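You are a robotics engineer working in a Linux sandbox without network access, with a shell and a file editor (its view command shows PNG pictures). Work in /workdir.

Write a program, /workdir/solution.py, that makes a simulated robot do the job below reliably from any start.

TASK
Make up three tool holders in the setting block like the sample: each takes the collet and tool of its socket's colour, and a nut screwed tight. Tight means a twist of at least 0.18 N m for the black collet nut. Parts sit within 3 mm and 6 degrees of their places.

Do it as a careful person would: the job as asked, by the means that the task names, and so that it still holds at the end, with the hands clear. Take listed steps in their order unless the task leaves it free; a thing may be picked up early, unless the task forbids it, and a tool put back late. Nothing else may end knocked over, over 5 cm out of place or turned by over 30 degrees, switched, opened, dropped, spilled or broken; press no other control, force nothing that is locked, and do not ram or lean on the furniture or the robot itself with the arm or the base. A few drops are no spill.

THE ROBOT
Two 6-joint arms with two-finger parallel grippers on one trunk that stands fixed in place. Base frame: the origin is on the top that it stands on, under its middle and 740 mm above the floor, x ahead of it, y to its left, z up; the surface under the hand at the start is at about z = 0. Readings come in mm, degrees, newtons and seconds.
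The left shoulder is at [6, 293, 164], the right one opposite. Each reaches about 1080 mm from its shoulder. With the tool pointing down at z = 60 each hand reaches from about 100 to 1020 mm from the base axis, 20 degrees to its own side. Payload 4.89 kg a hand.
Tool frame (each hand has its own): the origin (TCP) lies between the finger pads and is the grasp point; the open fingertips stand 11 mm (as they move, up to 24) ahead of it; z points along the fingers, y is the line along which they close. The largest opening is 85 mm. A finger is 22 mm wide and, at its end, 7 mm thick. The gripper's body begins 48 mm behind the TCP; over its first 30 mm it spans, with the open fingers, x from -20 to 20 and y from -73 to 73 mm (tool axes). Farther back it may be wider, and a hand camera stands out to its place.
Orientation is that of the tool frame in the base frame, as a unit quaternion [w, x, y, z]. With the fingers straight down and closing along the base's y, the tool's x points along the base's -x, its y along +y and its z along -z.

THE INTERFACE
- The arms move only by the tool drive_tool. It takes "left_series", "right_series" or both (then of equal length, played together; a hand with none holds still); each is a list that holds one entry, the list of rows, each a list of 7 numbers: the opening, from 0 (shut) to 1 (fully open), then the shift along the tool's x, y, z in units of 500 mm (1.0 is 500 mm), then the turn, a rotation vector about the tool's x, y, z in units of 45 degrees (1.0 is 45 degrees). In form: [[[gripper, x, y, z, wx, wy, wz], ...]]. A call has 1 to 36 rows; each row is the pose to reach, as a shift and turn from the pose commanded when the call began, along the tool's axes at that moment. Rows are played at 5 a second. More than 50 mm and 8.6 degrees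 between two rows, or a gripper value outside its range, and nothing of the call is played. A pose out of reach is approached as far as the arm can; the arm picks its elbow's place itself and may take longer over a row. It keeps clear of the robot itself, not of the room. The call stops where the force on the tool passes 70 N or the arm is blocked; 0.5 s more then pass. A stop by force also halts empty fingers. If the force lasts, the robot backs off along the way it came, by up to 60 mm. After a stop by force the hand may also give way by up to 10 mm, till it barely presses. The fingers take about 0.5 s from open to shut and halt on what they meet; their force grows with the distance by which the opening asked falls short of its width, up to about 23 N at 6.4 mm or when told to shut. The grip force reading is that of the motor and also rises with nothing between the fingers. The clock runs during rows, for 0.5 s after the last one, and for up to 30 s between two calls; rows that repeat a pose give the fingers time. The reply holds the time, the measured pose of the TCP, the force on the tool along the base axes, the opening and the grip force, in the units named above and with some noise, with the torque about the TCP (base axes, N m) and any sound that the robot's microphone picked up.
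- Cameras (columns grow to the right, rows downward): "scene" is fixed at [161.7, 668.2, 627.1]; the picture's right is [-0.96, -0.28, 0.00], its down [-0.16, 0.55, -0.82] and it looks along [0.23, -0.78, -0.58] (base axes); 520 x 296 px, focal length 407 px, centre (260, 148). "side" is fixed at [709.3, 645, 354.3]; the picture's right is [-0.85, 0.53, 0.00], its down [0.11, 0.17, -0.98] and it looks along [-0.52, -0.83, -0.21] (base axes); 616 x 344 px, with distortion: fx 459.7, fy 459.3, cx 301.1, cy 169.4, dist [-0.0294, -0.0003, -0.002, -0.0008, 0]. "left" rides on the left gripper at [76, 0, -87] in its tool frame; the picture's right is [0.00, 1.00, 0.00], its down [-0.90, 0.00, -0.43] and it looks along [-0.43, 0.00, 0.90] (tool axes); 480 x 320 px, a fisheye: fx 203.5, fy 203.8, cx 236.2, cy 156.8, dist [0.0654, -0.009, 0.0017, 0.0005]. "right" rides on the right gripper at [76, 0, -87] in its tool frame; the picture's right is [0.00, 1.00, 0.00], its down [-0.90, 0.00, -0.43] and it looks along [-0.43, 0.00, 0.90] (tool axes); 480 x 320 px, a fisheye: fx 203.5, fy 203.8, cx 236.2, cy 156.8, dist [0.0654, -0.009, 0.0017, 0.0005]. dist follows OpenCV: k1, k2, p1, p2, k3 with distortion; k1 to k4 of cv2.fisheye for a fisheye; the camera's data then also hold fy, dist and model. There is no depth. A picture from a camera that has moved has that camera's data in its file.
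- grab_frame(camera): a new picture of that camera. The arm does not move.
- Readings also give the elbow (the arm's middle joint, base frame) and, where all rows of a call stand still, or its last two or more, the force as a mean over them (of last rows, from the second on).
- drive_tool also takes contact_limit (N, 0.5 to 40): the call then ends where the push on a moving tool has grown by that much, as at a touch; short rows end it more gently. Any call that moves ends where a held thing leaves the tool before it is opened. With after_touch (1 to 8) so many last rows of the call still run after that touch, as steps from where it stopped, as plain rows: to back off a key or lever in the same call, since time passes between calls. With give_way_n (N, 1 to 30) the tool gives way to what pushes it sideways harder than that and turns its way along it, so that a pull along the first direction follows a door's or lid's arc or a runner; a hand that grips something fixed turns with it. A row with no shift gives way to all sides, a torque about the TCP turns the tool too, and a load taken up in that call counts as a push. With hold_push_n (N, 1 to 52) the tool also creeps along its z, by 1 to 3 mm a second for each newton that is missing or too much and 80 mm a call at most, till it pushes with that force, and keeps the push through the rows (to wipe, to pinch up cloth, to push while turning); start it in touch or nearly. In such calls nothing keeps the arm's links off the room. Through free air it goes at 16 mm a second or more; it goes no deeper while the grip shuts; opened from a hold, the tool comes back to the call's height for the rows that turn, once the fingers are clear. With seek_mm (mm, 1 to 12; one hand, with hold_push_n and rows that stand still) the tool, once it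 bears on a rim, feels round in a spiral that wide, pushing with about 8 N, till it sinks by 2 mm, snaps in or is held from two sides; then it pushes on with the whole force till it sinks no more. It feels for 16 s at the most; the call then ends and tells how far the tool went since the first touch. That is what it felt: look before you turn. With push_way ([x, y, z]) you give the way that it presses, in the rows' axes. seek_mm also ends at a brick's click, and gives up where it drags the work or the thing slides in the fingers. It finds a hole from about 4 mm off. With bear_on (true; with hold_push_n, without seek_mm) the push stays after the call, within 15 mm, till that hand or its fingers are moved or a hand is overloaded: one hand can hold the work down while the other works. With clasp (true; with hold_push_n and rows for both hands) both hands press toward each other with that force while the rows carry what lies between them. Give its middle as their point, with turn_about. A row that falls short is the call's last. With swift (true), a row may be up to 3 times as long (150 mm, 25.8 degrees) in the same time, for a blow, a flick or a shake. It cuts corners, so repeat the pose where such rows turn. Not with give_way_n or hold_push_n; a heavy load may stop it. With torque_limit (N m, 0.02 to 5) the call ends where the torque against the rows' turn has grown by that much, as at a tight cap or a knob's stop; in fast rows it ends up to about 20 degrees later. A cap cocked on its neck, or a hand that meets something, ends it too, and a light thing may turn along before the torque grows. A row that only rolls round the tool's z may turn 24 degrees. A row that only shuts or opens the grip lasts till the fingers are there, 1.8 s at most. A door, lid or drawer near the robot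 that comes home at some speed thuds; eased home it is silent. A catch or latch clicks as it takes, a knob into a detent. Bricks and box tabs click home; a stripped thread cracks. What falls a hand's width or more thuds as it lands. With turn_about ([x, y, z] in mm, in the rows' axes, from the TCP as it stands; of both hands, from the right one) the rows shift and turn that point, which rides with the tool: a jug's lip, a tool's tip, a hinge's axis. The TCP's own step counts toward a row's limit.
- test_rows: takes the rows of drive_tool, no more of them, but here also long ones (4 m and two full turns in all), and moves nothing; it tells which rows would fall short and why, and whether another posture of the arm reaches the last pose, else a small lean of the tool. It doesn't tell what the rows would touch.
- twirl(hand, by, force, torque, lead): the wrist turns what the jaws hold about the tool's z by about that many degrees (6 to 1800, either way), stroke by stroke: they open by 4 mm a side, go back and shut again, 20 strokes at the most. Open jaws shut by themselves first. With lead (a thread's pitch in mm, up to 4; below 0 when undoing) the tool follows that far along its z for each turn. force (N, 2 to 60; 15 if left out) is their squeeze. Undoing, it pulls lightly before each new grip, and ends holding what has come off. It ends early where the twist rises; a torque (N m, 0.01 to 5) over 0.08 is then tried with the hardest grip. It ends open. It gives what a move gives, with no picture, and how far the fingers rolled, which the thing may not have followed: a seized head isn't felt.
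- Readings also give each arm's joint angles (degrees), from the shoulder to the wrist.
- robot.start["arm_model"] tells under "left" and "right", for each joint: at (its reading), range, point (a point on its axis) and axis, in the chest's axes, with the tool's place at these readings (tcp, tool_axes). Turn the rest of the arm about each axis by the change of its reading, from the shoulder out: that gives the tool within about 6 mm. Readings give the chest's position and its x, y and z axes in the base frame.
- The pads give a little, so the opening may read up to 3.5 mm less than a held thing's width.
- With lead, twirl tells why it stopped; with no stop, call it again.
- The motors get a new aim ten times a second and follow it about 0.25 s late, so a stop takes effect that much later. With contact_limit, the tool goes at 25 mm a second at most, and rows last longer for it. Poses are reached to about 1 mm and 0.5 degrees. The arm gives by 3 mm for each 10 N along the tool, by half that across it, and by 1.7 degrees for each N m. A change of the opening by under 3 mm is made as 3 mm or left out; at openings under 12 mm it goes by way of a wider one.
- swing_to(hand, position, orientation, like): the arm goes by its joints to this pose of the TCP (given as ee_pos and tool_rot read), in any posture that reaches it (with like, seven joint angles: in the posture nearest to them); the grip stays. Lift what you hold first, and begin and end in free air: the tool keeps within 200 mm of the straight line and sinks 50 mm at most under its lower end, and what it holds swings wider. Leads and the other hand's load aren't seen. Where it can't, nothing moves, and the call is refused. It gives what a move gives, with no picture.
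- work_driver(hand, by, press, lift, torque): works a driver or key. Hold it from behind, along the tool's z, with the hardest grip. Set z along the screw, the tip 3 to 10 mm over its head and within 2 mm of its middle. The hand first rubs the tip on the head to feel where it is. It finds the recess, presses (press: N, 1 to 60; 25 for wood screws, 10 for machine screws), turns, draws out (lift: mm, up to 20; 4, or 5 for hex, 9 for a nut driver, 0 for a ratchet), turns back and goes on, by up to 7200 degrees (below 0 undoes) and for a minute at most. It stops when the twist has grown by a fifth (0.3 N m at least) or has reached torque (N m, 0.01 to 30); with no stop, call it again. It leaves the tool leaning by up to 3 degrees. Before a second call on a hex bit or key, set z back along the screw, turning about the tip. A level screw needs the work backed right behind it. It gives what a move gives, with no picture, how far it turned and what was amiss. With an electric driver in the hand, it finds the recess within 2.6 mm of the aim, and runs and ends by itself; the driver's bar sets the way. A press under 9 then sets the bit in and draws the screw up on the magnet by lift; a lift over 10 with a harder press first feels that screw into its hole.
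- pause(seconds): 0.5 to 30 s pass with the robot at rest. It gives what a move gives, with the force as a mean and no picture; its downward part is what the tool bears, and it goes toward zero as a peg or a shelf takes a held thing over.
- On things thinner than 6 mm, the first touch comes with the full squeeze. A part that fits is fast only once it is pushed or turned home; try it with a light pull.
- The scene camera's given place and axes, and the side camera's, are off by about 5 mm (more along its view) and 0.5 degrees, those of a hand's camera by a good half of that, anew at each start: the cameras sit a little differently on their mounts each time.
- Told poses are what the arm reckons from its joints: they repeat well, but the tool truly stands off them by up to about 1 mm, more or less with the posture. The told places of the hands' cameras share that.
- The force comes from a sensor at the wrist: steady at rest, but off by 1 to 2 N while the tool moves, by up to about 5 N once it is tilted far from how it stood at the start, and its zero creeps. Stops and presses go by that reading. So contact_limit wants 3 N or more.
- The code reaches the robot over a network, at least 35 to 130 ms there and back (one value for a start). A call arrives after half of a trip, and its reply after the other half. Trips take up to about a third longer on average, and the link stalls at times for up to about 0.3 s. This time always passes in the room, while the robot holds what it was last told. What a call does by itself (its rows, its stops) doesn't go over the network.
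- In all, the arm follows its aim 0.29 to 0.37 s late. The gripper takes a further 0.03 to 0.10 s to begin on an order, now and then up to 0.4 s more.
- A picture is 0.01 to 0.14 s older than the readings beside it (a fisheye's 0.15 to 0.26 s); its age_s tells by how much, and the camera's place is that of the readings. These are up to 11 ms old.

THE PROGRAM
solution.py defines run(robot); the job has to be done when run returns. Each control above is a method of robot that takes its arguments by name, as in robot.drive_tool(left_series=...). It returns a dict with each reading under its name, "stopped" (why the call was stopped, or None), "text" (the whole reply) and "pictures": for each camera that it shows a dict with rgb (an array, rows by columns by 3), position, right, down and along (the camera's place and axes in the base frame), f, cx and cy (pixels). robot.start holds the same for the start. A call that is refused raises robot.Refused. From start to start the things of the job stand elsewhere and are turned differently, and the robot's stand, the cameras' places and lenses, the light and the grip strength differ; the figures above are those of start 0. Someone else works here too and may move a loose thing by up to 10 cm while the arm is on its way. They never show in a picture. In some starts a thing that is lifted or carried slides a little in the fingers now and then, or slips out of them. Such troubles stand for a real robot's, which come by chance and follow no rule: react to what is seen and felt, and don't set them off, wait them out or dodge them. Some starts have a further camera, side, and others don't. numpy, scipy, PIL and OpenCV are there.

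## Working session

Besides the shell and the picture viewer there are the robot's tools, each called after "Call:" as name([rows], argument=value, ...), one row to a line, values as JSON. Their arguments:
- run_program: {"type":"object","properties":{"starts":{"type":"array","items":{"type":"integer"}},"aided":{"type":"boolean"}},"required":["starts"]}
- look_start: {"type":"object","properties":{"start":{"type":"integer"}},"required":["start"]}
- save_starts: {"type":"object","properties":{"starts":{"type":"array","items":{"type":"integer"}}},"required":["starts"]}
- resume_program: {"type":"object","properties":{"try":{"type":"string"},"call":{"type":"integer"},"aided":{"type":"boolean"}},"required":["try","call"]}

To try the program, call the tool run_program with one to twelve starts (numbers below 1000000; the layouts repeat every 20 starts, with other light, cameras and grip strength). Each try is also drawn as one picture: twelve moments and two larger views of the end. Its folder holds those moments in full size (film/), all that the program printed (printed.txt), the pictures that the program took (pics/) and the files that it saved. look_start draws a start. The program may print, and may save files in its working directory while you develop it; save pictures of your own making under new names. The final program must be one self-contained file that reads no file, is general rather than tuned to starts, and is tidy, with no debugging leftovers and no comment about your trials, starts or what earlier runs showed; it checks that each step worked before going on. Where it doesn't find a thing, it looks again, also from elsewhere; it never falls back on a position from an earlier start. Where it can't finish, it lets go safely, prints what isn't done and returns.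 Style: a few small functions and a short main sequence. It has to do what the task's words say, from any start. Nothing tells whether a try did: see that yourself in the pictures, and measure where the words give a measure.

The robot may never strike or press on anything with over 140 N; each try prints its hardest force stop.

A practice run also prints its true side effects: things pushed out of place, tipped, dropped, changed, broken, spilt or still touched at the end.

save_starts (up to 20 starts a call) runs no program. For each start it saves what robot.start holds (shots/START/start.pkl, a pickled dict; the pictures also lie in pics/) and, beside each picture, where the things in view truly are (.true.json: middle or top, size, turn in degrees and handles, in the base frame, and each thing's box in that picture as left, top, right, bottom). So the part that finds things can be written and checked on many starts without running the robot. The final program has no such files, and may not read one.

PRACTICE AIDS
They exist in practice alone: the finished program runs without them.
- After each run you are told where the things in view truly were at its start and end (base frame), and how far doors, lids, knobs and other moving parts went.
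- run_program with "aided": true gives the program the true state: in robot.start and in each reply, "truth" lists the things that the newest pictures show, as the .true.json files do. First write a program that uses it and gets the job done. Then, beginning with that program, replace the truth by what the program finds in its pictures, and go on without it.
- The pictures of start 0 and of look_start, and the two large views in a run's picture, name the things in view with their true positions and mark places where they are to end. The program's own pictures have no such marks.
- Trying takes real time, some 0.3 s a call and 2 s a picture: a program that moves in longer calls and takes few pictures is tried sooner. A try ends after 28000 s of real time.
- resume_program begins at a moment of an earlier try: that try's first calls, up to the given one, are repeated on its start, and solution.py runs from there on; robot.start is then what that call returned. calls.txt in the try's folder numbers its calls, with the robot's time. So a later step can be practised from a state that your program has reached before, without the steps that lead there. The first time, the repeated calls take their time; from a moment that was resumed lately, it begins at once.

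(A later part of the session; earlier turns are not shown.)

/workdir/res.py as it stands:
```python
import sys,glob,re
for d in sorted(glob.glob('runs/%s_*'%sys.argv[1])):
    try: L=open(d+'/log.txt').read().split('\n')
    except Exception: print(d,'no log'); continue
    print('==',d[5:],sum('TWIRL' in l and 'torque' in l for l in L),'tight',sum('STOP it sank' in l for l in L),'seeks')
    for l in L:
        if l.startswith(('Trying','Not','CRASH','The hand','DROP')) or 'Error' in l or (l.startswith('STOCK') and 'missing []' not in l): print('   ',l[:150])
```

Call:
run_program(starts=[280,282,286,287,289,291,292,293,295,296,298,299], aided=true)

```text
start 280: the program ran to its end; ended at 958 s after 723 calls; force stops 0; side effects: none; picture: runs/023_start280/film.png
truly, at the start (base frame, mm): tool holder middle [158.0, -120.0, 37.0], turned -144.0 degrees; red collet middle [199.0, -239.0, 17.0], turned -118.0 degrees; red-banded drill middle [254.0, -472.0, 48.0], turned -107.0 degrees; tool holder middle [212.0, 118.0, 37.0], turned 57.0 degrees; blue collet middle [408.0, -137.0, 17.0], turned 36.0 degrees; blue-banded reamer middle [240.0, -520.0, 45.0], turned -107.0 degrees; tool holder middle [424.0, 32.0, 21.0], turned 42.0 degrees; yellow collet middle [257.0, -336.0, 17.0], turned 100.0 degrees; yellow-banded tap middle [269.0, -424.0, 42.0], turned -107.0 degrees; black collet nut middle [412.0, -465.0, 12.0], turned -139.0 degrees; black collet nut middle [473.0, -315.0, 12.0], turned 98.0 degrees; black collet nut middle [429.0, -8.0, 12.0], turned -95.0 degrees; finished sample chuck middle [570.0, -180.0, 82.0], turned -90.0 degrees; lid middle [660.0, 320.0, 153.0], turned -90.0 degrees; holder rack middle [372.0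, 133.0, 20.0], turned -106.0 degrees; penetrating oil can middle [660.0, 320.0, 81.0], turned -90.0 degrees
truly, at the end (base frame, mm): tool holder middle [300.0, -180.0, 45.0], turned 90.0 degrees; red collet middle [299.0, -109.0, 77.0], turned -120.0 degrees; red-banded drill middle [299.0, -109.0, 104.0], turned -32.0 degrees; tool holder middle [300.0, -253.0, 45.0], turned 90.0 degrees; blue collet middle [300.0, -180.0, 77.0], turned 30.0 degrees; blue-banded reamer middle [300.0, -180.0, 101.0], turned -28.0 degrees; tool holder middle [300.0, -109.0, 45.0], turned -89.0 degrees; yellow collet middle [300.0, -253.0, 77.0], turned 59.0 degrees; yellow-banded tap middle [300.0, -253.0, 98.0], turned -61.0 degrees; black collet nut middle [300.0, -109.0, 90.0], turned -105.0 degrees; black collet nut middle [300.0, -253.0, 90.0], turned 112.0 degrees; black collet nut middle [300.0, -180.0, 90.0], turned -113.0 degrees; holder rack middle [372.0, 133.0, 20.0], turned -106.0 degrees; finished sample chuck middle [570.0, -180.0, 82.0], turned -90.0 degrees; tool stand middle [230.0, -464.0, 11.0], turned -107.0 degrees
6 retries All three tool holders are made up and tight.  drift 2.1 real 1826

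start 282: the program ran to its end; ended at 743 s after 570 calls; force stops 0; side effects: none; picture: runs/023_start282/film.png
truly, at the start (base frame, mm): tool holder middle [154.0, 144.0, 37.0], turned 75.0 degrees; red collet middle [524.0, -354.0, 17.0], turned 36.0 degrees; red-banded drill middle [371.0, -412.0, 48.0], turned -93.0 degrees; tool holder middle [320.0, 9.0, 37.0], turned 58.0 degrees; blue collet middle [458.0, -76.0, 17.0], turned 136.0 degrees; blue-banded reamer middle [368.0, -462.0, 45.0], turned -93.0 degrees; tool holder middle [244.0, -50.0, 37.0], turned -46.0 degrees; yellow collet middle [368.0, -256.0, 17.0], turned -159.0 degrees; yellow-banded tap middle [374.0, -362.0, 42.0], turned -93.0 degrees; black collet nut middle [437.0, -226.0, 12.0], turned -162.0 degrees; black collet nut middle [408.0, 142.0, 12.0], turned -163.0 degrees; black collet nut middle [131.0, -306.0, 12.0], turned 94.0 degrees; lid middle [660.0, 370.0, 153.0], turned -90.0 degrees; finished sample chuck middle [570.0, -130.0, 82.0], turned -90.0 degrees; penetrating oil can middle [660.0, 370.0, 81.0], turned -90.0 degrees; holder rack middle [330.0, 140.0, 20.0], turned -90.0 degrees
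truly, at the end (base frame, mm): tool holder middle [300.0, -58.0, 45.0], turned 92.0 degrees; red collet middle [300.0, -58.0, 77.0], turned 90.0 degrees; red-banded drill middle [300.0, -58.0, 104.0], turned -7.0 degrees; tool holder middle [300.0, -130.0, 45.0], turned 91.0 degrees; blue collet middle [300.0, -131.0, 77.0], turned 136.0 degrees; blue-banded reamer middle [300.0, -131.0, 101.0], turned 162.0 degrees; tool holder middle [300.0, -202.0, 45.0], turned -90.0 degrees; yellow collet middle [300.0, -203.0, 77.0], turned -141.0 degrees; yellow-banded tap middle [299.0, -203.0, 98.0], turned -63.0 degrees; black collet nut middle [300.0, -202.0, 90.0], turned -156.0 degrees; black collet nut middle [300.0, -58.0, 90.0], turned -178.0 degrees; black collet nut middle [300.0, -130.0, 90.0], turned 93.0 degrees; holder rack middle [330.0, 140.0, 20.0], turned -90.0 degrees; finished sample chuck middle [570.0, -130.0, 82.0], turned -90.0 degrees; tool stand middle [346.0, -410.0, 11.0], turned -94.0 degrees
6 retries All three tool holders are made up and tight.  drift 2.8 real 1533

start 286: the program ran to its end; ended at 573 s after 428 calls; force stops 0; side effects: none; picture: runs/023_start286/film.png
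truly, at the start (base frame, mm): tool holder middle [378.0, 74.0, 37.0], turned 26.0 degrees; red collet middle [170.0, -299.0, 17.0], turned 68.0 degrees; red-banded drill middle [365.0, -280.0, 48.0], turned -90.0 degrees; tool holder middle [229.0, 276.0, 37.0], turned 128.0 degrees; blue collet middle [436.0, -70.0, 17.0], turned 104.0 degrees; blue-banded reamer middle [365.0, -330.0, 45.0], turned -90.0 degrees; tool holder middle [497.0, 77.0, 37.0], turned 59.0 degrees; yellow collet middle [232.0, -254.0, 17.0], turned 123.0 degrees; yellow-banded tap middle [365.0, -230.0, 42.0], turned -90.0 degrees; black collet nut middle [165.0, -96.0, 12.0], turned -33.0 degrees; black collet nut middle [436.0, -297.0, 12.0], turned -89.0 degrees; black collet nut middle [461.0, -191.0, 12.0], turned -92.0 degrees; lid middle [660.0, 470.0, 153.0], turned -90.0 degrees; finished sample chuck middle [570.0, -30.0, 82.0], turned -90.0 degrees; penetrating oil can middle [660.0, 470.0, 81.0], turned -90.0 degrees; tool stand middle [340.0, -280.0, 11.0], turned -90.0 degrees
truly, at the end (base frame, mm): 
11 retries Not done, as the holder could not be fitted. Still to fit or tighten: yellow collet, yellow tap, nut, holder,  drift 1.8 real 1281

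start 287: the program ran to its end; ended at 896 s after 619 calls; force stops 0; side effects: none; picture: runs/023_start287/film.png
truly, at the start (base frame, mm): tool holder middle [414.0, 91.0, 37.0], turned -62.0 degrees; red collet middle [420.0, -211.0, 17.0], turned -49.0 degrees; red-banded drill middle [327.0, -369.0, 48.0], turned -71.0 degrees; tool holder middle [247.0, -24.0, 37.0], turned -74.0 degrees; blue collet middle [411.0, -375.0, 17.0], turned -13.0 degrees; blue-banded reamer middle [343.0, -416.0, 45.0], turned -71.0 degrees; tool holder middle [235.0, 243.0, 37.0], turned -22.0 degrees; yellow collet middle [443.0, -418.0, 17.0], turned -74.0 degrees; yellow-banded tap middle [311.0, -321.0, 42.0], turned -71.0 degrees; black collet nut middle [226.0, -179.0, 12.0], turned 149.0 degrees; black collet nut middle [393.0, -86.0, 12.0], turned 72.0 degrees; black collet nut middle [535.0, -466.0, 12.0], turned -120.0 degrees; lid middle [660.0, 370.0, 153.0], turned -90.0 degrees; penetrating oil can middle [660.0, 370.0, 81.0], turned -90.0 degrees; finished sample chuck middle [570.0, -130.0, 82.0], turned -90.0 degrees; holder rack middle [330.0, 140.0, 20.0], turned -90.0 degrees
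truly, at the end (base frame, mm): tool holder middle [300.0, -202.0, 45.0], turned -89.0 degrees; red collet middle [420.0, -211.0, 17.0], turned -49.0 degrees; red-banded drill middle [327.0, -369.0, 48.0], turned -71.0 degrees; tool holder middle [198.0, 55.0, 18.0], turned 30.0 degrees; blue collet middle [411.0, -375.0, 17.0], turned -13.0 degrees; blue-banded reamer middle [343.0, -416.0, 45.0], turned -71.0 degrees; tool holder middle [300.0, -131.0, 45.0], turned 91.0 degrees; yellow collet middle [443.0, -418.0, 17.0], turned -74.0 degrees; yellow-banded tap middle [311.0, -321.0, 42.0], turned -71.0 degrees; black collet nut middle [226.0, -179.0, 12.0], turned 149.0 degrees; black collet nut middle [393.0, -86.0, 12.0], turned 72.0 degrees; black collet nut middle [535.0, -466.0, 12.0], turned -120.0 degrees; holder rack middle [330.0, 140.0, 20.0], turned -90.0 degrees; finished sample chuck middle [570.0, -130.0, 82.0], turned -90.0 degrees
6 retries Not done, as the holder could not be fitted. Still to fit or tighten: yellow collet, yellow tap, nut, blue col  drift 1.8 real 1739

start 289: the program ran to its end; ended at 1547 s after 1137 calls; force stops 0; side effects: none; picture: runs/023_start289/film.png
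truly, at the start (base frame, mm): tool holder middle [448.0, -23.0, 37.0], turned -50.0 degrees; red collet middle [440.0, -139.0, 17.0], turned 87.0 degrees; red-banded drill middle [377.0, -288.0, 48.0], turned -99.0 degrees; tool holder middle [376.0, 48.0, 37.0], turned 122.0 degrees; blue collet middle [446.0, -92.0, 17.0], turned 81.0 degrees; blue-banded reamer middle [369.0, -337.0, 45.0], turned -99.0 degrees; tool holder middle [202.0, 6.0, 37.0], turned -51.0 degrees; yellow collet middle [107.0, -290.0, 17.0], turned -141.0 degrees; yellow-banded tap middle [385.0, -239.0, 42.0], turned -99.0 degrees; black collet nut middle [558.0, 106.0, 12.0], turned -131.0 degrees; black collet nut middle [156.0, 84.0, 12.0], turned -24.0 degrees; black collet nut middle [374.0, -132.0, 12.0], turned 137.0 degrees; lid middle [660.0, 470.0, 153.0], turned -90.0 degrees; penetrating oil can middle [660.0, 470.0, 81.0], turned -90.0 degrees; finished sample chuck middle [570.0, -30.0, 82.0], turned -90.0 degrees; holder rack middle [330.0, 240.0, 20.0], turned -90.0 degrees
truly, at the end (base frame, mm): 
7 retries Not done, as the nut could not be fitted. Still to fit or tighten: nut  drift 2.4 real 2527

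start 291: the program ran to its end; ended at 1472 s after 1046 calls; force stops 0; side effects: none; picture: runs/023_start291/film.png
truly, at the start (base frame, mm): tool holder middle [139.0, 108.0, 37.0], turned 57.0 degrees; red collet middle [210.0, -380.0, 17.0], turned -1.0 degrees; red-banded drill middle [338.0, -468.0, 48.0], turned -78.0 degrees; tool holder middle [238.0, -169.0, 37.0], turned 70.0 degrees; blue collet middle [400.0, -349.0, 17.0], turned 116.0 degrees; blue-banded reamer middle [348.0, -517.0, 45.0], turned -78.0 degrees; tool holder middle [441.0, -9.0, 37.0], turned -153.0 degrees; yellow collet middle [220.0, -109.0, 17.0], turned 39.0 degrees; yellow-banded tap middle [328.0, -419.0, 42.0], turned -78.0 degrees; black collet nut middle [442.0, -91.0, 12.0], turned -70.0 degrees; black collet nut middle [373.0, -169.0, 12.0], turned 105.0 degrees; black collet nut middle [449.0, -160.0, 12.0], turned 171.0 degrees; lid middle [660.0, 320.0, 153.0], turned -90.0 degrees; finished sample chuck middle [570.0, -180.0, 82.0], turned -90.0 degrees; penetrating oil can middle [660.0, 320.0, 81.0], turned -90.0 degrees; holder rack middle [330.0, 90.0, 20.0], turned -90.0 degrees
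truly, at the end (base frame, mm): tool holder middle [300.0, -108.0, 45.0], turned 90.0 degrees; red collet middle [300.0, -108.0, 77.0], turned 40.0 degrees; red-banded drill middle [300.0, -108.0, 104.0], turned -37.0 degrees; tool holder middle [300.0, -180.0, 45.0], turned -90.0 degrees; blue collet middle [301.0, -180.0, 77.0], turned 151.0 degrees; blue-banded reamer middle [301.0, -180.0, 101.0], turned -19.0 degrees; tool holder middle [300.0, -252.0, 45.0], turned -90.0 degrees; yellow collet middle [301.0, -252.0, 77.0], turned -3.0 degrees; yellow-banded tap middle [301.0, -252.0, 98.0], turned -52.0 degrees; black collet nut middle [300.0, -180.0, 90.0], turned -69.0 degrees; black collet nut middle [300.0, -108.0, 90.0], turned 1.0 degrees; black collet nut middle [300.0, -252.0, 90.0], turned 159.0 degrees; holder rack middle [330.0, 90.0, 20.0], turned -90.0 degrees; finished sample chuck middle [570.0, -180.0, 82.0], turned -90.0 degrees; tool stand middle [314.0, -474.0, 11.0], turned -78.0 degrees
6 retries All three tool holders are made up and tight.  drift 3.2 real 2416

start 292: the program ran to its end; ended at 1424 s after 1139 calls; force stops 0; side effects: none; picture: runs/023_start292/film.png
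truly, at the start (base frame, mm): tool holder middle [460.0, -143.0, 37.0], turned -174.0 degrees; red collet middle [418.0, -468.0, 17.0], turned 116.0 degrees; red-banded drill middle [257.0, -387.0, 48.0], turned -60.0 degrees; tool holder middle [257.0, 69.0, 37.0], turned 74.0 degrees; blue collet middle [413.0, -398.0, 17.0], turned 105.0 degrees; blue-banded reamer middle [282.0, -431.0, 45.0], turned -60.0 degrees; tool holder middle [434.0, 21.0, 37.0], turned -44.0 degrees; yellow collet middle [509.0, -295.0, 17.0], turned 52.0 degrees; yellow-banded tap middle [232.0, -344.0, 42.0], turned -60.0 degrees; black collet nut middle [444.0, 117.0, 12.0], turned -131.0 degrees; black collet nut middle [201.0, -72.0, 12.0], turned -59.0 degrees; black collet nut middle [183.0, -193.0, 12.0], turned 103.0 degrees; lid middle [660.0, 370.0, 153.0], turned -90.0 degrees; finished sample chuck middle [570.0, -130.0, 82.0], turned -90.0 degrees; penetrating oil can middle [660.0, 370.0, 81.0], turned -90.0 degrees; holder rack middle [330.0, 140.0, 20.0], turned -90.0 degrees
truly, at the end (base frame, mm): 
9 retries Not done, as the nut could not be fitted. Still to fit or tighten: nut, red drill, nut  drift 2.3 real 2407

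start 293: the program ran to its end; ended at 819 s after 587 calls; force stops 0; side effects: none; picture: runs/023_start293/film.png
truly, at the start (base frame, mm): tool holder middle [240.0, 62.0, 37.0], turned 115.0 degrees; red collet middle [443.0, -351.0, 17.0], turned 169.0 degrees; red-banded drill middle [313.0, -435.0, 48.0], turned -105.0 degrees; tool holder middle [452.0, 0.0, 37.0], turned 119.0 degrees; blue collet middle [319.0, -11.0, 25.0], turned -173.0 degrees; blue-banded reamer middle [300.0, -483.0, 45.0], turned -105.0 degrees; tool holder middle [188.0, -130.0, 37.0], turned 8.0 degrees; yellow collet middle [432.0, -124.0, 17.0], turned 27.0 degrees; yellow-banded tap middle [326.0, -386.0, 42.0], turned -105.0 degrees; black collet nut middle [162.0, 120.0, 12.0], turned -147.0 degrees; black collet nut middle [355.0, -287.0, 12.0], turned 34.0 degrees; black collet nut middle [223.0, -40.0, 12.0], turned -30.0 degrees; lid middle [660.0, 370.0, 153.0], turned -90.0 degrees; finished sample chuck middle [570.0, -130.0, 82.0], turned -90.0 degrees; penetrating oil can middle [660.0, 370.0, 81.0], turned -90.0 degrees; holder rack middle [330.0, 140.0, 20.0], turned -90.0 degrees
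truly, at the end (base frame, mm): tool holder middle [300.0, -130.0, 45.0], turned 92.0 degrees; red collet middle [300.0, -58.0, 77.0], turned -150.0 degrees; red-banded drill middle [299.0, -58.0, 104.0], turned -29.0 degrees; tool holder middle [300.0, -202.0, 45.0], turned 91.0 degrees; blue collet middle [300.0, -131.0, 77.0], turned 176.0 degrees; blue-banded reamer middle [300.0, -131.0, 101.0], turned -30.0 degrees; tool holder middle [300.0, -58.0, 45.0], turned 90.0 degrees; yellow collet middle [300.0, -202.0, 77.0], turned 22.0 degrees; yellow-banded tap middle [300.0, -202.0, 98.0], turned 174.0 degrees; black collet nut middle [300.0, -130.0, 90.0], turned -174.0 degrees; black collet nut middle [300.0, -202.0, 90.0], turned 48.0 degrees; black collet nut middle [300.0, -58.0, 90.0], turned -180.0 degrees; holder rack middle [330.0, 140.0, 20.0], turned -90.0 degrees; finished sample chuck middle [570.0, -130.0, 82.0], turned -90.0 degrees; tool stand middle [289.0, -428.0, 11.0], turned -105.0 degrees
4 retries All three tool holders are made up and tight.  drift 3.8 real 1630

start 295: the program ran to its end; ended at 1085 s after 780 calls; force stops 0; side effects: none; picture: runs/023_start295/film.png
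truly, at the start (base frame, mm): tool holder middle [398.0, 141.0, 37.0], turned 89.0 degrees; red collet middle [360.0, -121.0, 17.0], turned 144.0 degrees; red-banded drill middle [261.0, -297.0, 48.0], turned -119.0 degrees; tool holder middle [550.0, 128.0, 37.0], turned -141.0 degrees; blue collet middle [349.0, -221.0, 17.0], turned 17.0 degrees; blue-banded reamer middle [237.0, -341.0, 45.0], turned -119.0 degrees; tool holder middle [449.0, -77.0, 37.0], turned -93.0 degrees; yellow collet middle [528.0, -187.0, 17.0], turned -106.0 degrees; yellow-banded tap middle [285.0, -253.0, 42.0], turned -119.0 degrees; black collet nut middle [531.0, 273.0, 12.0], turned 165.0 degrees; black collet nut middle [470.0, -302.0, 12.0], turned 165.0 degrees; black collet nut middle [372.0, -293.0, 12.0], turned 44.0 degrees; lid middle [660.0, 470.0, 153.0], turned -90.0 degrees; penetrating oil can middle [660.0, 470.0, 81.0], turned -90.0 degrees; finished sample chuck middle [570.0, -30.0, 82.0], turned -90.0 degrees
truly, at the end (base frame, mm): tool holder middle [300.0, -30.0, 45.0], turned 91.0 degrees; red collet middle [300.0, 42.0, 77.0], turned 166.0 degrees; red-banded drill middle [300.0, 41.0, 104.0], turned -74.0 degrees; tool holder middle [300.0, 42.0, 45.0], turned -91.0 degrees; blue collet middle [300.0, -31.0, 77.0], turned -89.0 degrees; blue-banded reamer middle [300.0, -31.0, 101.0], turned -78.0 degrees; tool holder middle [300.0, -102.0, 45.0], turned -91.0 degrees; yellow collet middle [300.0, -103.0, 77.0], turned -90.0 degrees; yellow-banded tap middle [300.0, -104.0, 98.0], turned -89.0 degrees; black collet nut middle [300.0, 42.0, 90.0], turned -91.0 degrees; black collet nut middle [300.0, -30.0, 90.0], turned 3.0 degrees; black collet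 nut middle [300.0, -102.0, 90.0], turned 75.0 degrees; holder rack middle [330.0, 240.0, 20.0], turned -90.0 degrees; finished sample chuck middle [570.0, -30.0, 82.0], turned -90.0 degrees; tool stand middle [239.0, -285.0, 11.0], turned -119.0 degrees
5 retries All three tool holders are made up and tight.  drift 2.4 real 1998

start 296: the program ran to its end; ended at 1637 s after 1293 calls; force stops 0; side effects: none; picture: runs/023_start296/film.png
truly, at the start (base frame, mm): tool holder middle [345.0, 226.0, 37.0], turned -89.0 degrees; red collet middle [241.0, -434.0, 17.0], turned -174.0 degrees; red-banded drill middle [268.0, -305.0, 48.0], turned -57.0 degrees; tool holder middle [149.0, -22.0, 37.0], turned -88.0 degrees; blue collet middle [21.0, -313.0, 17.0], turned -65.0 degrees; blue-banded reamer middle [295.0, -347.0, 45.0], turned -57.0 degrees; tool holder middle [396.0, 71.0, 37.0], turned -170.0 degrees; yellow collet middle [407.0, -76.0, 10.0], turned -130.0 degrees; yellow-banded tap middle [241.0, -263.0, 42.0], turned -57.0 degrees; black collet nut middle [48.0, 279.0, 12.0], turned 148.0 degrees; black collet nut middle [297.0, -162.0, 12.0], turned 87.0 degrees; black collet nut middle [289.0, -52.0, 12.0], turned -97.0 degrees; lid middle [560.0, 420.0, 153.0], turned -90.0 degrees; penetrating oil can middle [560.0, 420.0, 81.0], turned -90.0 degrees; finished sample chuck middle [470.0, -80.0, 82.0], turned -90.0 degrees
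truly, at the end (base frame, mm): tool holder middle [200.0, -8.0, 45.0], turned -88.0 degrees; red collet middle [200.0, -7.0, 77.0], turned -81.0 degrees; red-banded drill middle [199.0, -7.0, 104.0], turned 8.0 degrees; tool holder middle [200.0, -152.0, 45.0], turned -91.0 degrees; blue collet middle [200.0, -81.0, 77.0], turned -95.0 degrees; blue-banded reamer middle [200.0, -81.0, 101.0], turned -1.0 degrees; tool holder middle [200.0, -80.0, 45.0], turned -91.0 degrees; yellow-banded tap middle [200.0, -152.0, 98.0], turned -29.0 degrees; black collet nut middle [200.0, -80.0, 90.0], turned 110.0 degrees; black collet nut middle [200.0, -8.0, 90.0], turned -58.0 degrees; black collet nut middle [200.0, -152.0, 90.0], turned -97.0 degrees; holder rack middle [230.0, 190.0, 20.0], turned -90.0 degrees; finished sample chuck middle [470.0, -80.0, 82.0], turned -90.0 degrees; tool stand middle [247.0, -318.0, 11.0], turned -57.0 degrees
10 retries All three tool holders are made up and tight.  drift 3.7 real 2714

start 298: the program ran to its end; ended at 1055 s after 768 calls; force stops 0; side effects: none; picture: runs/023_start298/film.png
truly, at the start (base frame, mm): tool holder middle [448.0, 319.0, 37.0], turned 81.0 degrees; red-banded drill middle [435.0, -349.0, 48.0], turned -91.0 degrees; tool holder middle [177.0, -54.0, 37.0], turned 58.0 degrees; blue collet middle [434.0, -230.0, 17.0], turned 140.0 degrees; blue-banded reamer middle [434.0, -399.0, 45.0], turned -91.0 degrees; tool holder middle [251.0, 151.0, 37.0], turned 13.0 degrees; yellow collet middle [297.0, -284.0, 17.0], turned -147.0 degrees; yellow-banded tap middle [435.0, -299.0, 42.0], turned -91.0 degrees; black collet nut middle [176.0, 28.0, 12.0], turned -20.0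 degrees; black collet nut middle [531.0, 184.0, 12.0], turned -111.0 degrees; black collet nut middle [404.0, -42.0, 12.0], turned 25.0 degrees; lid middle [660.0, 420.0, 153.0], turned -90.0 degrees; penetrating oil can middle [660.0, 420.0, 81.0], turned -90.0 degrees; finished sample chuck middle [570.0, -80.0, 82.0], turned -90.0 degrees; tool stand middle [410.0, -349.0, 11.0], turned -91.0 degrees; holder rack middle [330.0, 190.0, 20.0], turned -90.0 degrees
truly, at the end (base frame, mm): tool holder middle [300.0, -8.0, 45.0], turned 92.0 degrees; red-banded drill middle [435.0, -349.0, 48.0], turned -91.0 degrees; tool holder middle [300.0, -80.0, 45.0], turned -90.0 degrees; blue collet middle [299.0, -81.0, 77.0], turned 166.0 degrees; blue-banded reamer middle [434.0, -399.0, 45.0], turned -91.0 degrees; tool holder middle [300.0, -152.0, 45.0], turned 90.0 degrees; yellow collet middle [300.0, -152.0, 77.0], turned -123.0 degrees; yellow-banded tap middle [436.0, -299.0, 42.0], turned -91.0 degrees; black collet nut middle [176.0, 28.0, 12.0], turned -20.0 degrees; black collet nut middle [531.0, 184.0, 12.0], turned -111.0 degrees; black collet nut middle [404.0, -42.0, 12.0], turned 25.0 degrees; lid middle [676.0, 463.0, 153.0], turned -106.0 degrees; penetrating oil can middle [676.0, 463.0, 81.0], turned -106.0 degrees; holder rack middle [330.0, 190.0, 20.0], turned -90.0 degrees
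13 retries Not done, as the collet could not be fitted. Still to fit or tighten: yellow tap, nut, blue reamer, nut, red c  drift 3.2 real 1872

start 299: the program ran to its end; ended at 1351 s after 995 calls; force stops 0; side effects: none; picture: runs/023_start299/film.png
truly, at the start (base frame, mm): tool holder middle [404.0, 190.0, 37.0], turned -96.0 degrees; red collet middle [412.0, -309.0, 17.0], turned 31.0 degrees; red-banded drill middle [264.0, -401.0, 48.0], turned -82.0 degrees; tool holder middle [250.0, 56.0, 37.0], turned 148.0 degrees; blue collet middle [392.0, -465.0, 17.0], turned -140.0 degrees; blue-banded reamer middle [271.0, -451.0, 45.0], turned -82.0 degrees; tool holder middle [222.0, -172.0, 37.0], turned -126.0 degrees; yellow collet middle [416.0, -155.0, 17.0], turned 41.0 degrees; yellow-banded tap middle [257.0, -352.0, 42.0], turned -82.0 degrees; black collet nut middle [422.0, -49.0, 12.0], turned 0.0 degrees; black collet nut middle [500.0, -7.0, 12.0], turned 123.0 degrees; black collet nut middle [556.0, -267.0, 12.0], turned 0.0 degrees; lid middle [660.0, 370.0, 153.0], turned -90.0 degrees; finished sample chuck middle [570.0, -130.0, 82.0], turned -90.0 degrees; penetrating oil can middle [660.0, 370.0, 81.0], turned -90.0 degrees; holder rack middle [330.0, 140.0, 20.0], turned -90.0 degrees
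truly, at the end (base frame, mm): tool holder middle [300.0, -130.0, 45.0], turned -91.0 degrees; red collet middle [300.0, -58.0, 77.0], turned 74.0 degrees; red-banded drill middle [264.0, -401.0, 48.0], turned -82.0 degrees; tool holder middle [300.0, -202.0, 45.0], turned -90.0 degrees; blue collet middle [300.0, -130.0, 77.0], turned -52.0 degrees; blue-banded reamer middle [300.0, -131.0, 101.0], turned -13.0 degrees; tool holder middle [300.0, -58.0, 45.0], turned 92.0 degrees; yellow collet middle [301.0, -203.0, 77.0], turned 36.0 degrees; yellow-banded tap middle [301.0, -203.0, 98.0], turned -55.0 degrees; black collet nut middle [300.0, -202.0, 90.0], turned -15.0 degrees; black collet nut middle [452.0, -103.0, 12.0], turned -45.0 degrees; black collet nut middle [556.0, -267.0, 12.0], turned 0.0 degrees; finished sample chuck middle [570.0, -130.0, 82.0], turned -90.0 degrees; holder rack middle [330.0, 140.0, 20.0], turned -90.0 degrees; tool stand middle [239.0, -405.0, 11.0], turned -82.0 degrees
5 retries Not done, as the nut could not be fitted. Still to fit or tighten: nut, red drill, nut  drift 1.6 real 2327
```

```bash
cd /workdir; python res.py 023 | uniq -c | cut -c1-140
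```

```text
      1 == 023_start280 0 tight 3 seeks
      1     DROP holder [158.7 -120.5 134.3 -60.0 -33.9]
      1     Trying again: dropped on purpose
      1     DROP holder [290.2 -171.8 166.8 -44.2 -44.2]
      1     Trying again: dropped on purpose
      1     DROP collet [262.3 -336.3 104.6 0.0 38.5]
      1     Trying again: dropped on purpose
      1     Trying again: the arm fell short
      1     DROP reamer [241.7 -520.6 128.5 -195.0 -15.0]
      1     Trying again: dropped on purpose
      1     DROP nut [406.9 -281.2 140.6 -150.7 4.9]
      1     Trying again: dropped on purpose
      1 == 023_start282 0 tight 1 seeks
      1     DROP nut [435.6 -226.6 90.0 -30.0 0.1]
      1     Trying again: dropped on purpose
      1     DROP reamer [367.6 -462.0 126.4 -135.0 39.5]
      1     Trying again: dropped on purpose
      1     Trying again: the reamer is not where it was
      2     Trying again: the nut is not where it was
      1     DROP drill [349.1 -134.8 194.5 62.0 -38.3]
      1     Trying again: dropped on purpose
      1 == 023_start286 0 tight 1 seeks
      1     DROP holder [379.2 73.5 134.2 -75.0 1.8]
      1     Trying again: dropped on purpose
      1     DROP holder [230.8 276.2 134.2 -30.0 38.5]
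      1     Trying again: dropped on purpose
      1     Trying again: the held thing left the tool
      8     Trying again: the fingers missed the holder
      1     Not done, as the holder could not be fitted. Still to fit or tighten: yellow collet, yellow tap, nut, holder, blue collet, blue 
      1 == 023_start287 0 tight 4 seeks
      1     DROP holder [247.0 -25.0 134.2 -75.0 -4.8]
      1     Trying again: dropped on purpose
      1     DROP holder [174.2 92.5 99.4 -59.5 -20.6]
      1     Trying again: dropped on purpose
      1     Trying again: the holder does not go in
      1     Trying again: the holder is not where it was
      1     Trying again: the holder does not go in
      1     Trying again: the held thing left the tool
      1     Not done, as the holder could not be fitted. Still to fit or tighten: yellow collet, yellow tap, nut, blue collet, blue reamer, 
      1 == 023_start289 0 tight 3 seeks
      1     DROP holder [337.3 9.9 153.2 -13.5 22.2]
      1     Trying again: dropped on purpose
      1     DROP collet [447.2 -91.2 102.6 -105.0 -36.9]
      1     Trying again: dropped on purpose
      1     DROP collet [441.2 -138.4 102.6 -75.0 3.1]
      1     Trying again: dropped on purpose
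      1     DROP nut [374.7 -131.3 90.0 15.0 31.4]
      1     Trying again: dropped on purpose
      1     DROP reamer [370.0 -337.2 126.4 -135.0 15.0]
      1     Trying again: dropped on purpose
      1     DROP nut [156.4 84.6 90.0 -240.0 -30.7]
      1     Trying again: dropped on purpose
      1     DROP nut [107.5 163.0 92.0 -35.4 24.4]
      1     Trying again: dropped on purpose
      1     Not done, as the nut could not be fitted. Still to fit or tighten: nut
      1 == 023_start291 0 tight 4 seeks
      1     DROP holder [238.2 -168.6 134.3 -45.0 25.1]
      1     Trying again: dropped on purpose
      1     DROP holder [138.1 108.1 134.3 30.0 39.0]
      1     Trying again: dropped on purpose
      1     Trying again: the held thing left the tool
      1     DROP collet [241.3 -134.2 121.4 69.3 31.5]
      1     Trying again: dropped on purpose
      1     STOCK #64 3 views, real 3 gone [] missing [('collet', 'yellow')]
      1     STOCK #70 9 views, real 4 gone [] missing [('collet', 'yellow')]
      1     DROP nut [372.8 -168.6 90.0 -30.0 14.1]
      1     Trying again: dropped on purpose
      1     DROP drill [367.6 -396.4 146.1 -118.0 -25.7]
      1     Trying again: dropped on purpose
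      1 == 023_start292 0 tight 3 seeks
      1     DROP holder [460.4 -143.5 134.3 -90.0 6.9]
      1     Trying again: dropped on purpose
      1     DROP holder [258.2 68.3 134.2 -60.0 5.3]
      1     Trying again: dropped on purpose
      1     Trying again: the holder is not where it was
      1     Trying again: the held thing left the tool
      1     DROP holder [195.2 -3.0 158.3 -266.8 57.5]
      1     Trying again: dropped on purpose
      1     DROP collet [465.6 -261.7 117.8 -86.7 -25.2]
      1     Trying again: dropped on purpose
      1     DROP collet [419.4 -469.8 102.6 -90.0 -7.2]
      1     Trying again: dropped on purpose
      1     DROP nut [195.9 -74.4 90.0 -75.0 -10.2]
      1     Trying again: dropped on purpose
      1     Trying again: the held thing left the tool
      1     Not done, as the nut could not be fitted. Still to fit or tighten: nut, red drill, nut
      1 == 023_start293 0 tight 2 seeks
      1     DROP holder [274.1 -179.7 162.3 -14.2 -6.5]
      1     Trying again: dropped on purpose
      1     DROP holder [458.0 -194.1 105.1 -58.1 13.6]
      1     Trying again: dropped on purpose
      1     DROP tap [326.7 -386.6 126.5 -150.0 -35.6]
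      1     Trying again: dropped on purpose
      1     DROP nut [223.3 -40.3 90.0 -30.0 -17.5]
      1     Trying again: dropped on purpose
      1 == 023_start295 0 tight 1 seeks
      1     DROP collet [349.3 -222.5 102.6 -60.0 -31.0]
      1     Trying again: dropped on purpose
      1     Trying again: the held thing left the tool
      1     DROP nut [469.9 -304.0 90.0 -120.0 25.8]
      1     Trying again: dropped on purpose
      1     Trying again: the fingers missed the nut
      1     Trying again: the held thing left the tool
      1 == 023_start296 0 tight 2 seeks
      1     STOCK #10 11 views, real 340 gone [] missing [('collet', 'blue')]
      1     STOCK #16 17 views, real 7 gone [] missing [('collet', 'blue')]
      1     DROP holder [344.5 225.9 134.3 -240.0 26.8]
      1     Trying again: dropped on purpose
      1     DROP collet [387.9 -71.2 90.8 -13.8 -35.4]
      1     Trying again: dropped on purpose
      2     Trying again: there is no clear grasp of the collet
      1     DROP nut [297.6 -163.1 90.0 -90.0 15.3]
      1     Trying again: dropped on purpose
      1     DROP reamer [295.7 -348.2 126.4 -45.0 0.0]
      1     Trying again: dropped on purpose
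      2     Trying again: the held thing left the tool
      2     STOCK #140 2 views, real 0 gone [] missing [('nut', None)]
      1     STOCK #141 3 views, real 0 gone [] missing [('nut', None)]
      1     Trying again: the held thing left the tool
      1     STOCK #149 3 views, real 1 gone [] missing [('nut', None)]
      1     DROP drill [268.1 -305.8 126.4 -30.0 23.3]
      1     Trying again: dropped on purpose
      1 == 023_start298 0 tight 3 seeks
      1     DROP holder [298.9 -152.7 146.5 -27.9 -28.9]
      1     Trying again: dropped on purpose
      1     DROP holder [447.0 317.9 134.2 15.0 0.0]
      1     Trying again: dropped on purpose
      1     DROP collet [236.3 -142.9 89.1 -44.4 -54.7]
      1     Trying again: dropped on purpose
      1     DROP collet [266.6 -16.1 167.7 -73.7 -27.1]
      1     Trying again: dropped on purpose
      1     STOCK #81 3 views, real 8 gone [] missing [('collet', 'red')]
      1     Trying again: the fingers met something on the way to the collet
      1     STOCK #94 3 views, real 1 gone [] missing [('collet', 'red')]
      1     Trying again: the collet does not keep still
      1     Trying again: the fingers met something on the way to the collet
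      1     STOCK #113 1 views, real 0 gone [] missing [('collet', 'red')]
      4     Trying again: the fingers met something on the way to the collet
      2     Trying again: there is no clear grasp of the collet
      1     Not done, as the collet could not be fitted. Still to fit or tighten: yellow tap, nut, blue reamer, nut, red collet, red drill, 
      1 == 023_start299 0 tight 4 seeks
      1     DROP holder [256.3 -181.5 150.4 -74.9 -36.1]
      1     Trying again: dropped on purpose
      1     Trying again: the holder does not go in
      1     Trying again: the fingers missed the collet
      1     Trying again: the held thing left the tool
      1     DROP nut [500.5 -5.6 90.0 -105.0 -17.4]
      1     Trying again: dropped on purpose
      1     Not done, as the nut could not be fitted. Still to fit or tighten: nut, red drill, nut
```

```bash
cd /workdir; cut -c1-210 runs/023_start286/log.txt | sed -n '30,75p'
```

```text
   refit #19 holder [230.5 276.5 0.0] lean 0 hd 130 m 0.78  [err [1.5 0.5 -0.2] true tilt 0 yaw 128.0] real 0
   refit #20 holder [230.8 276.2 0.0] lean 0 hd 129 m 0.71  [err [1.8 0.2 -0.2] true tilt 0 yaw 128.0] real 0
DROP holder [230.8 276.2 134.2 -30.0 38.5]
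Trying again: dropped on purpose
STOCK #23 3 views, real 2 gone [] missing []
     new holder [184.7 293.7 6.3] lean 68 hd -38 0.35
   refit #26 holder [374.1 94.9 6.2] lean 66 hd 148 m 0.54  [err [1.6 0.5 0.2] true tilt 67 yaw -72.0] real 1
PICK holder [374.1 94.9 6.2] lean 66 hd 148 [369.5 97.7 27.8 328.4 0.0] MOVING [6.0 5.0 180.0 0.0 0.0] open 38.2 t 239.7 real 10
   refit #27 holder [373.8 94.8 6.2] lean 65 hd 149 m 0.53  [err [1.3 0.2 0.5] true tilt 67 yaw -72.0] real 0
   refit #28 holder [373.5 94.9 5.6] lean 65 hd 149 m 0.53  [err [1.1 0.2 0.3] true tilt 67 yaw -72.0] real 0
   STOP the held thing left the tool; the comman at [368.8 97.6 88.2 -31.4 0.1] aim [368.8 97.7 87.3 -31.4 0.0] F [0.0 0.2 -0.1] w 0.0 t 250.4 call 169
Trying again: the held thing left the tool
STOCK #31 3 views, real 3 gone [] missing []
     new holder [350.3 114.2 -5.4] lean 0 hd 136 0.31
PICK holder [350.3 114.2 -5.4] lean 0 hd 136 [350.3 114.2 68.9 285.0 0.0] fits open 45.97 t 273.5 real 6
   refit #32 holder [350.2 118.3 0.0] lean 0 hd 131 m 0.54  [err [0.2 5.3 -0.2] true tilt 180 yaw 152.0] real 0
PICK holder [350.2 118.3 0.0] lean 0 hd 131 [350.2 118.3 74.3 285.0 0.0] fits open 45.95 t 276.6 real 5
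   refit #33 holder [350.0 118.4 0.0] lean 0 hd 134 m 0.51  [err [0.0 5.4 -0.2] true tilt 180 yaw 152.0] real 0
   refit #34 holder [349.9 119.5 0.0] lean 0 hd 132 m 0.45  [err [-0.1 6.5 -0.2] true tilt 180 yaw 152.0] real 0
Trying again: the fingers missed the holder
STOCK #37 3 views, real 3 gone [] missing []
     new holder [351.3 115.4 -7.2] lean 0 hd 175 0.3
PICK holder [351.3 115.4 -7.2] lean 0 hd 175 [351.3 115.4 67.0 255.0 0.0] fits open 45.99 t 310.4 real 7
   refit #38 holder [351.9 118.0 0.0] lean 0 hd 125 m 0.54  [err [1.9 5.0 -0.2] true tilt 180 yaw 152.0] real 0
PICK holder [351.9 118.0 0.0] lean 0 hd 125 [351.9 118.0 74.3 255.0 0.0] fits open 45.88 t 313.6 real 4
   refit #39 holder [352.2 117.8 0.0] lean 0 hd 128 m 0.51  [err [2.2 4.8 -0.2] true tilt 180 yaw 152.0] real 0
   refit #40 holder [351.9 118.5 0.0] lean 0 hd 130 m 0.43  [err [1.9 5.5 -0.2] true tilt 180 yaw 152.0] real 0
Trying again: the fingers missed the holder
STOCK #42 2 views, real 1 gone [] missing []
     new holder [350.0 115.0 -3.7] lean 0 hd 85 0.37
PICK holder [350.0 115.0 -3.7] lean 0 hd 85 [350.0 115.0 70.5 315.0 0.0] fits open 45.88 t 342.9 real 9
   refit #43 holder [348.7 116.7 0.0] lean 0 hd 143 m 0.49  [err [-1.3 3.7 -0.2] true tilt 180 yaw 152.0] real 0
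PICK holder [348.7 116.7 0.0] lean 0 hd 143 [348.7 116.7 74.3 315.0 0.0] fits open 45.95 t 346.0 real 2
   refit #44 holder [348.6 116.6 0.0] lean 0 hd 143 m 0.47  [err [-1.4 3.6 -0.2] true tilt 180 yaw 152.0] real 0
   refit #45 holder [347.7 117.1 0.0] lean 0 hd 144 m 0.38  [err [-2.3 4.1 -0.2] true tilt 180 yaw 152.0] real 0
Trying again: the fingers missed the holder
STOCK #48 3 views, real 2 gone [] missing []
     new holder [351.4 114.9 -8.0] lean 0 hd 173 0.32
PICK holder [351.4 114.9 -8.0] lean 0 hd 173 [351.4 114.9 66.3 90.0 0.0] fits open 45.93 t 381.6 real 7
   refit #49 holder [350.5 111.3 0.0] lean 0 hd 151 m 0.28  [err [0.5 -1.7 -0.2] true tilt 180 yaw 152.0] real 0
PICK holder [350.5 111.3 0.0] lean 0 hd 151 [350.5 111.3 74.2 195.0 0.0] fits open 46.0 t 387.3 real 4
   refit #50 holder [354.2 118.4 0.0] lean 0 hd 123 m 0.39  [err [4.2 5.4 -0.2] true tilt 180 yaw 152.0] real 0
PICK holder [354.2 118.4 0.0] lean 0 hd 123 [354.2 118.4 74.3 105.0 0.0] fits open 45.89 t 392.6 real 3
   refit #51 holder [352.2 112.9 0.0] lean 0 hd 133 m 0.3  [err [2.2 -0.1 -0.2] true tilt 180 yaw 152.0] real 0
PICK holder [352.2 112.9 0.0] lean 0 hd 133 [352.2 112.9 74.3 105.0 0.0] fits open 45.88 t 395.7 real 2
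   refit #52 holder [351.5 111.4 0.0] lean 0 hd 153 m 0.31  [err [1.5 -1.6 -0.2] true tilt 180 yaw 152.0] real 0
```

```bash
cd /workdir; cut -c1-200 runs/023_start287/log.txt | sed -n '22,100p'
```

```text
PICK holder [413.4 89.3 1.0] lean 0 hd 36 [413.4 89.3 75.2 270.0 0.0] fits open 45.98 t 144.5 real 4
   refit #16 holder [413.6 90.4 0.0] lean 0 hd 116 m 0.77  [err [-0.4 -0.6 -0.2] true tilt 0 yaw -62.0] real 0
   refit #17 holder [413.6 90.2 0.0] lean 0 hd 116 m 0.66  [err [-0.4 -0.8 -0.2] true tilt 0 yaw -62.0] real 0
   insert holder [299.8 -202.8 83.5 244.2 0.0] call 103
   STOP the force on the tool changed by as much at [300.0 -202.6 87.3 -116.0 -0.3] aim [300.9 -203.5 83.5 -115.8 0.0] F [0.6 0.7 -2.9] w 27.9 t 166.1 call 106
   STOP it sank and bears again, or is held from at [301.0 -201.6 82.4 -115.4 -0.7] aim [300.0 -202.6 87.3 -116.0 -0.3] F [0.2 -0.1 -3.2] w 27.9 t 174.1 call 107
      in True [1.2 1.2 -1.1 -359.6 -0.7]
PICK holder [233.9 241.5 0.5] lean 0 hd 154 [233.9 241.5 74.8 285.0 0.0] fits open 45.92 t 182.1 real 4
   refit #19 holder [234.0 241.7 0.0] lean 0 hd 155 m 0.72  [err [-1.0 -1.3 -0.2] true tilt 0 yaw -22.0] real 0
   refit #20 holder [234.1 241.9 0.0] lean 0 hd 153 m 0.61  [err [-0.9 -1.1 -0.2] true tilt 0 yaw -22.0] real 0
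   insert holder [299.7 -130.7 83.4 42.0 0.2] call 124
   STOP the force on the tool changed by as much at [300.9 -130.1 87.6 42.3 0.1] aim [299.0 -130.2 83.4 42.0 0.2] F [0.9 0.2 -3.1] w 27.6 t 205.1 call 127
   STOP it sank and bears again, or is held from at [300.5 -130.0 82.2 42.5 0.1] aim [300.9 -130.1 87.6 42.3 0.1] F [-0.1 0.9 -2.7] w 27.3 t 209.4 call 128
      in True [0.8 0.7 -1.2 0.4 -0.1]
   refit #24 holder [209.7 -39.7 18.5] lean 91 hd 145 m 0.45  [err [0.6 -1.6 -0.4] true tilt 90 yaw -125.0] real 2
PICK holder [209.7 -39.7 18.5] lean 91 hd 145 [188.0 -24.5 35.1 324.8 0.0] MOVING [26.5 5.0 180.0 0.0 0.0] open 60.52 t 234.3 real 5
   refit #25 holder [209.7 -39.7 18.7] lean 92 hd 145 m 0.46  [err [0.7 -1.5 -0.5] true tilt 90 yaw -125.0] real 1
   refit #26 holder [209.7 -39.9 18.8] lean 92 hd 144 m 0.48  [err [0.9 -1.5 -0.4] true tilt 90 yaw -125.0] real 1
   SET DOWN at [200.0 50.0 89.0 -60.0 24.0]
STOCK #29 3 views, real 3 gone [] missing []
     new holder [208.3 35.3 4.2] lean 68 hd 121 0.45
   refit #32 holder [209.3 34.9 5.4] lean 70 hd 122 m 0.51  [err [0.1 -0.7 0.0] true tilt 73 yaw -150.0] real 1
PICK holder [209.3 34.9 5.4] lean 70 hd 122 [173.9 91.9 40.7 301.8 -24.9] fits open 45.91 t 296.4 real 5
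   refit #33 holder [208.6 34.5 5.2] lean 71 hd 121 m 0.75  [err [-0.0 -0.7 -0.6] true tilt 73 yaw -150.0] real 0
   refit #34 holder [208.5 34.2 5.9] lean 72 hd 120 m 0.8  [err [-0.2 -0.7 -0.4] true tilt 73 yaw -150.0] real 0
DROP holder [174.2 92.5 99.4 -59.5 -20.6]
Trying again: dropped on purpose
STOCK #37 3 views, real 2 gone [] missing []
     new holder [229.5 -24.0 18.3] lean 89 hd -135 0.48
   refit #40 holder [230.0 -23.0 19.0] lean 91 hd -133 m 0.44  [err [0.8 -0.7 0.5] true tilt 90 yaw -42.0] real 1
PICK holder [230.0 -23.0 19.0] lean 91 hd -133 [202.1 -52.6 33.2 46.7 -15.0] MOVING [36.8 7.0 180.0 -15.0 0.0] open 60.46 t 352.7 real 12
   refit #41 holder [229.8 -23.1 18.4] lean 91 hd -133 m 0.53  [err [0.8 -1.0 -0.3] true tilt 90 yaw -42.0] real 0
   refit #42 holder [230.0 -23.0 18.0] lean 91 hd -133 m 0.49  [err [0.9 -0.8 -0.7] true tilt 90 yaw -42.0] real 0
   STOP the force on the tool changed by as much at [199.7 0.3 34.8 -59.9 8.0] aim [200.0 0.0 31.6 -60.0 8.0] F [0.3 0.0 -4.1] w 43.5 t 371.6 call 256
   SET DOWN at [199.7 0.3 94.8 -59.9 8.0]
   inspect #45 False holder [299.3 -59.1 -1.5] lean 0 hd -160 m -0.37  [err [-0.7 71.9 -9.8] true tilt 0 yaw 91.0]
STOCK #45 3 views, real 2 gone [] missing []
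     new holder [213.0 -27.1 17.3] lean 90 hd 121 0.45
   refit #48 holder [213.7 -26.7 17.6] lean 90 hd 121 m 0.49  [err [-0.2 -1.1 -0.5] true tilt 90 yaw -150.0] real 1
PICK holder [213.7 -26.7 17.6] lean 90 hd 121 [175.1 37.8 27.5 120.9 45.2] fits open 45.95 t 422.1 real 9
   refit #49 holder [213.5 -27.0 17.0] lean 90 hd 120 m 0.56  [err [-0.1 -1.3 -0.9] true tilt 90 yaw -150.0] real 0
   refit #50 holder [213.8 -26.8 17.3] lean 91 hd 121 m 0.46  [err [-0.1 -1.2 -1.2] true tilt 90 yaw -150.0] real 0
   insert holder [288.7 -59.1 84.3 0.9 -45.7] call 308
   STOP the force on the tool changed by as much at [288.2 -58.8 119.3 1.0 -45.7] aim [288.7 -59.1 84.3 0.9 -45.7] F [0.3 0.7 -4.0] w 27.9 t 443.2 call 310
   STOP the force on the tool changed by as much at [290.0 -53.0 116.0 0.5 -45.8] aim [288.9 -53.5 84.3 0.4 -45.9] F [-1.3 -0.3 -1.6] w 27.9 t 463.4 call 313
Trying again: the holder does not go in
   SET DOWN at [200.0 0.0 131.3 -60.0 -46.0]
   inspect #53 False holder [299.3 -59.1 0.2] lean 0 hd -166 m -0.36  [err [-0.7 71.9 -8.0] true tilt 0 yaw 91.0]
STOCK #53 3 views, real 4 gone [] missing []
     new holder [163.4 -46.6 17.5] lean 90 hd 155 0.43
   refit #56 holder [163.3 -47.3 18.7] lean 91 hd 154 m 0.51  [err [0.2 -1.4 -0.0] true tilt 90 yaw -116.0] real 1
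PICK holder [163.3 -47.3 18.7] lean 91 hd 154 [147.2 -39.5 33.2 334.3 30.0] MOVING [26.5 5.0 180.0 30.0 0.0] open 60.39 t 541.1 real 10
   refit #57 holder [163.5 -47.6 18.9] lean 91 hd 154 m 0.37  [err [0.4 -1.6 0.4] true tilt 90 yaw -116.0] real 0
Trying again: the holder is not where it was
   inspect #61 False holder [299.3 -59.1 7.3] lean 0 hd -154 m -0.45  [err [-0.7 71.9 -1.0] true tilt 0 yaw 91.0]
STOCK #61 3 views, real 2 gone [] missing []
     new holder [143.8 -110.1 16.9] lean 91 hd 152 0.42
   refit #64 holder [144.4 -109.4 18.0] lean 91 hd 153 m 0.5  [err [-0.2 -0.6 -0.5] true tilt 90 yaw -118.0] real 1
PICK holder [144.4 -109.4 18.0] lean 91 hd 153 [115.3 -94.4 32.3 332.8 15.0] MOVING [36.8 7.0 180.0 15.0 0.0] open 60.47 t 585.9 real 6
   refit #65 holder [144.8 -109.1 18.6] lean 91 hd 153 m 0.43  [err [-0.0 -0.6 -0.3] true tilt 90 yaw -118.0] real 0
   refit #66 holder [144.4 -110.0 18.9] lean 92 hd 151 m 0.44  [err [0.2 -0.3 -0.1] true tilt 90 yaw -118.0] real 1
   SET DOWN at [200.0 50.0 88.7 -240.0 39.0]
STOCK #69 3 views, real 8 gone [] missing []
     new holder [187.8 66.6 18.3] lean 91 hd -58 0.46
   refit #72 holder [188.7 67.1 18.8] lean 91 hd -59 m 0.51  [err [-0.6 -0.5 0.0] true tilt 90 yaw 31.0] real 1
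PICK holder [188.7 67.1 18.8] lean 91 hd -59 [226.5 3.5 28.5 -59.3 39.3] fits open 45.93 t 653.6 real 5
   refit #73 holder [188.4 66.8 18.6] lean 91 hd -59 m 0.39  [err [-0.5 -0.5 -0.3] true tilt 90 yaw 31.0] real 0
   refit #74 holder [188.8 67.3 18.6] lean 91 hd -60 m 0.34  [err [-0.6 -0.4 -0.3] true tilt 90 yaw 31.0] real 1
   insert holder [287.6 -57.8 82.6 -7.5 -52.5] call 465
   STOP the force on the tool changed by as much at [288.0 -57.8 121.4 -7.6 -52.6] aim [287.7 -58.1 82.6 -7.5 -52.5] F [0.1 0.2 -3.7] w 27.9 t 675.0 call 468
   STOP it sank and bears again, or is held from at [281.4 -59.0 115.1 -8.1 -53.2] aim [288.0 -57.8 121.4 -7.6 -52.6] F [0.0 0.6 -2.8] w 27.9 t 690.8 call 469
   STOP the force on the tool changed by as much at [281.2 -59.1 114.9 -7.9 -53.3] aim [281.4 -59.0 82.6 -8.1 -53.2] F [0.2 0.2 -3.9] w 27.9 t 692.0 call 470
   STOP it sank and bears again, or is held from at [275.8 -60.8 108.5 -7.8 -54.0] aim [281.2 -59.1 114.9 -7.9 -53.3] F [0.0 1.1 -2.3] w 27.3 t 700.8 call 471
Trying again: the holder does not go in
   SET DOWN at [200.0 0.0 129.8 -60.0 -52.0]
   inspect #77 False holder [299.3 -59.1 0.4] lean 0 hd -166 m -0.37  [err [-0.7 71.9 -7.8] true tilt 0 yaw 91.0]
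STOCK #77 3 views, real 3 gone [] missing []
     new holder [168.7 -69.6 18.1] lean 90 hd 151 0.42
   refit #80 holder [167.9 -70.0 17.3] lean 90 hd 150 m 0.67  [err [0.1 -0.5 -0.8] true tilt 90 yaw -119.0] real 1
```

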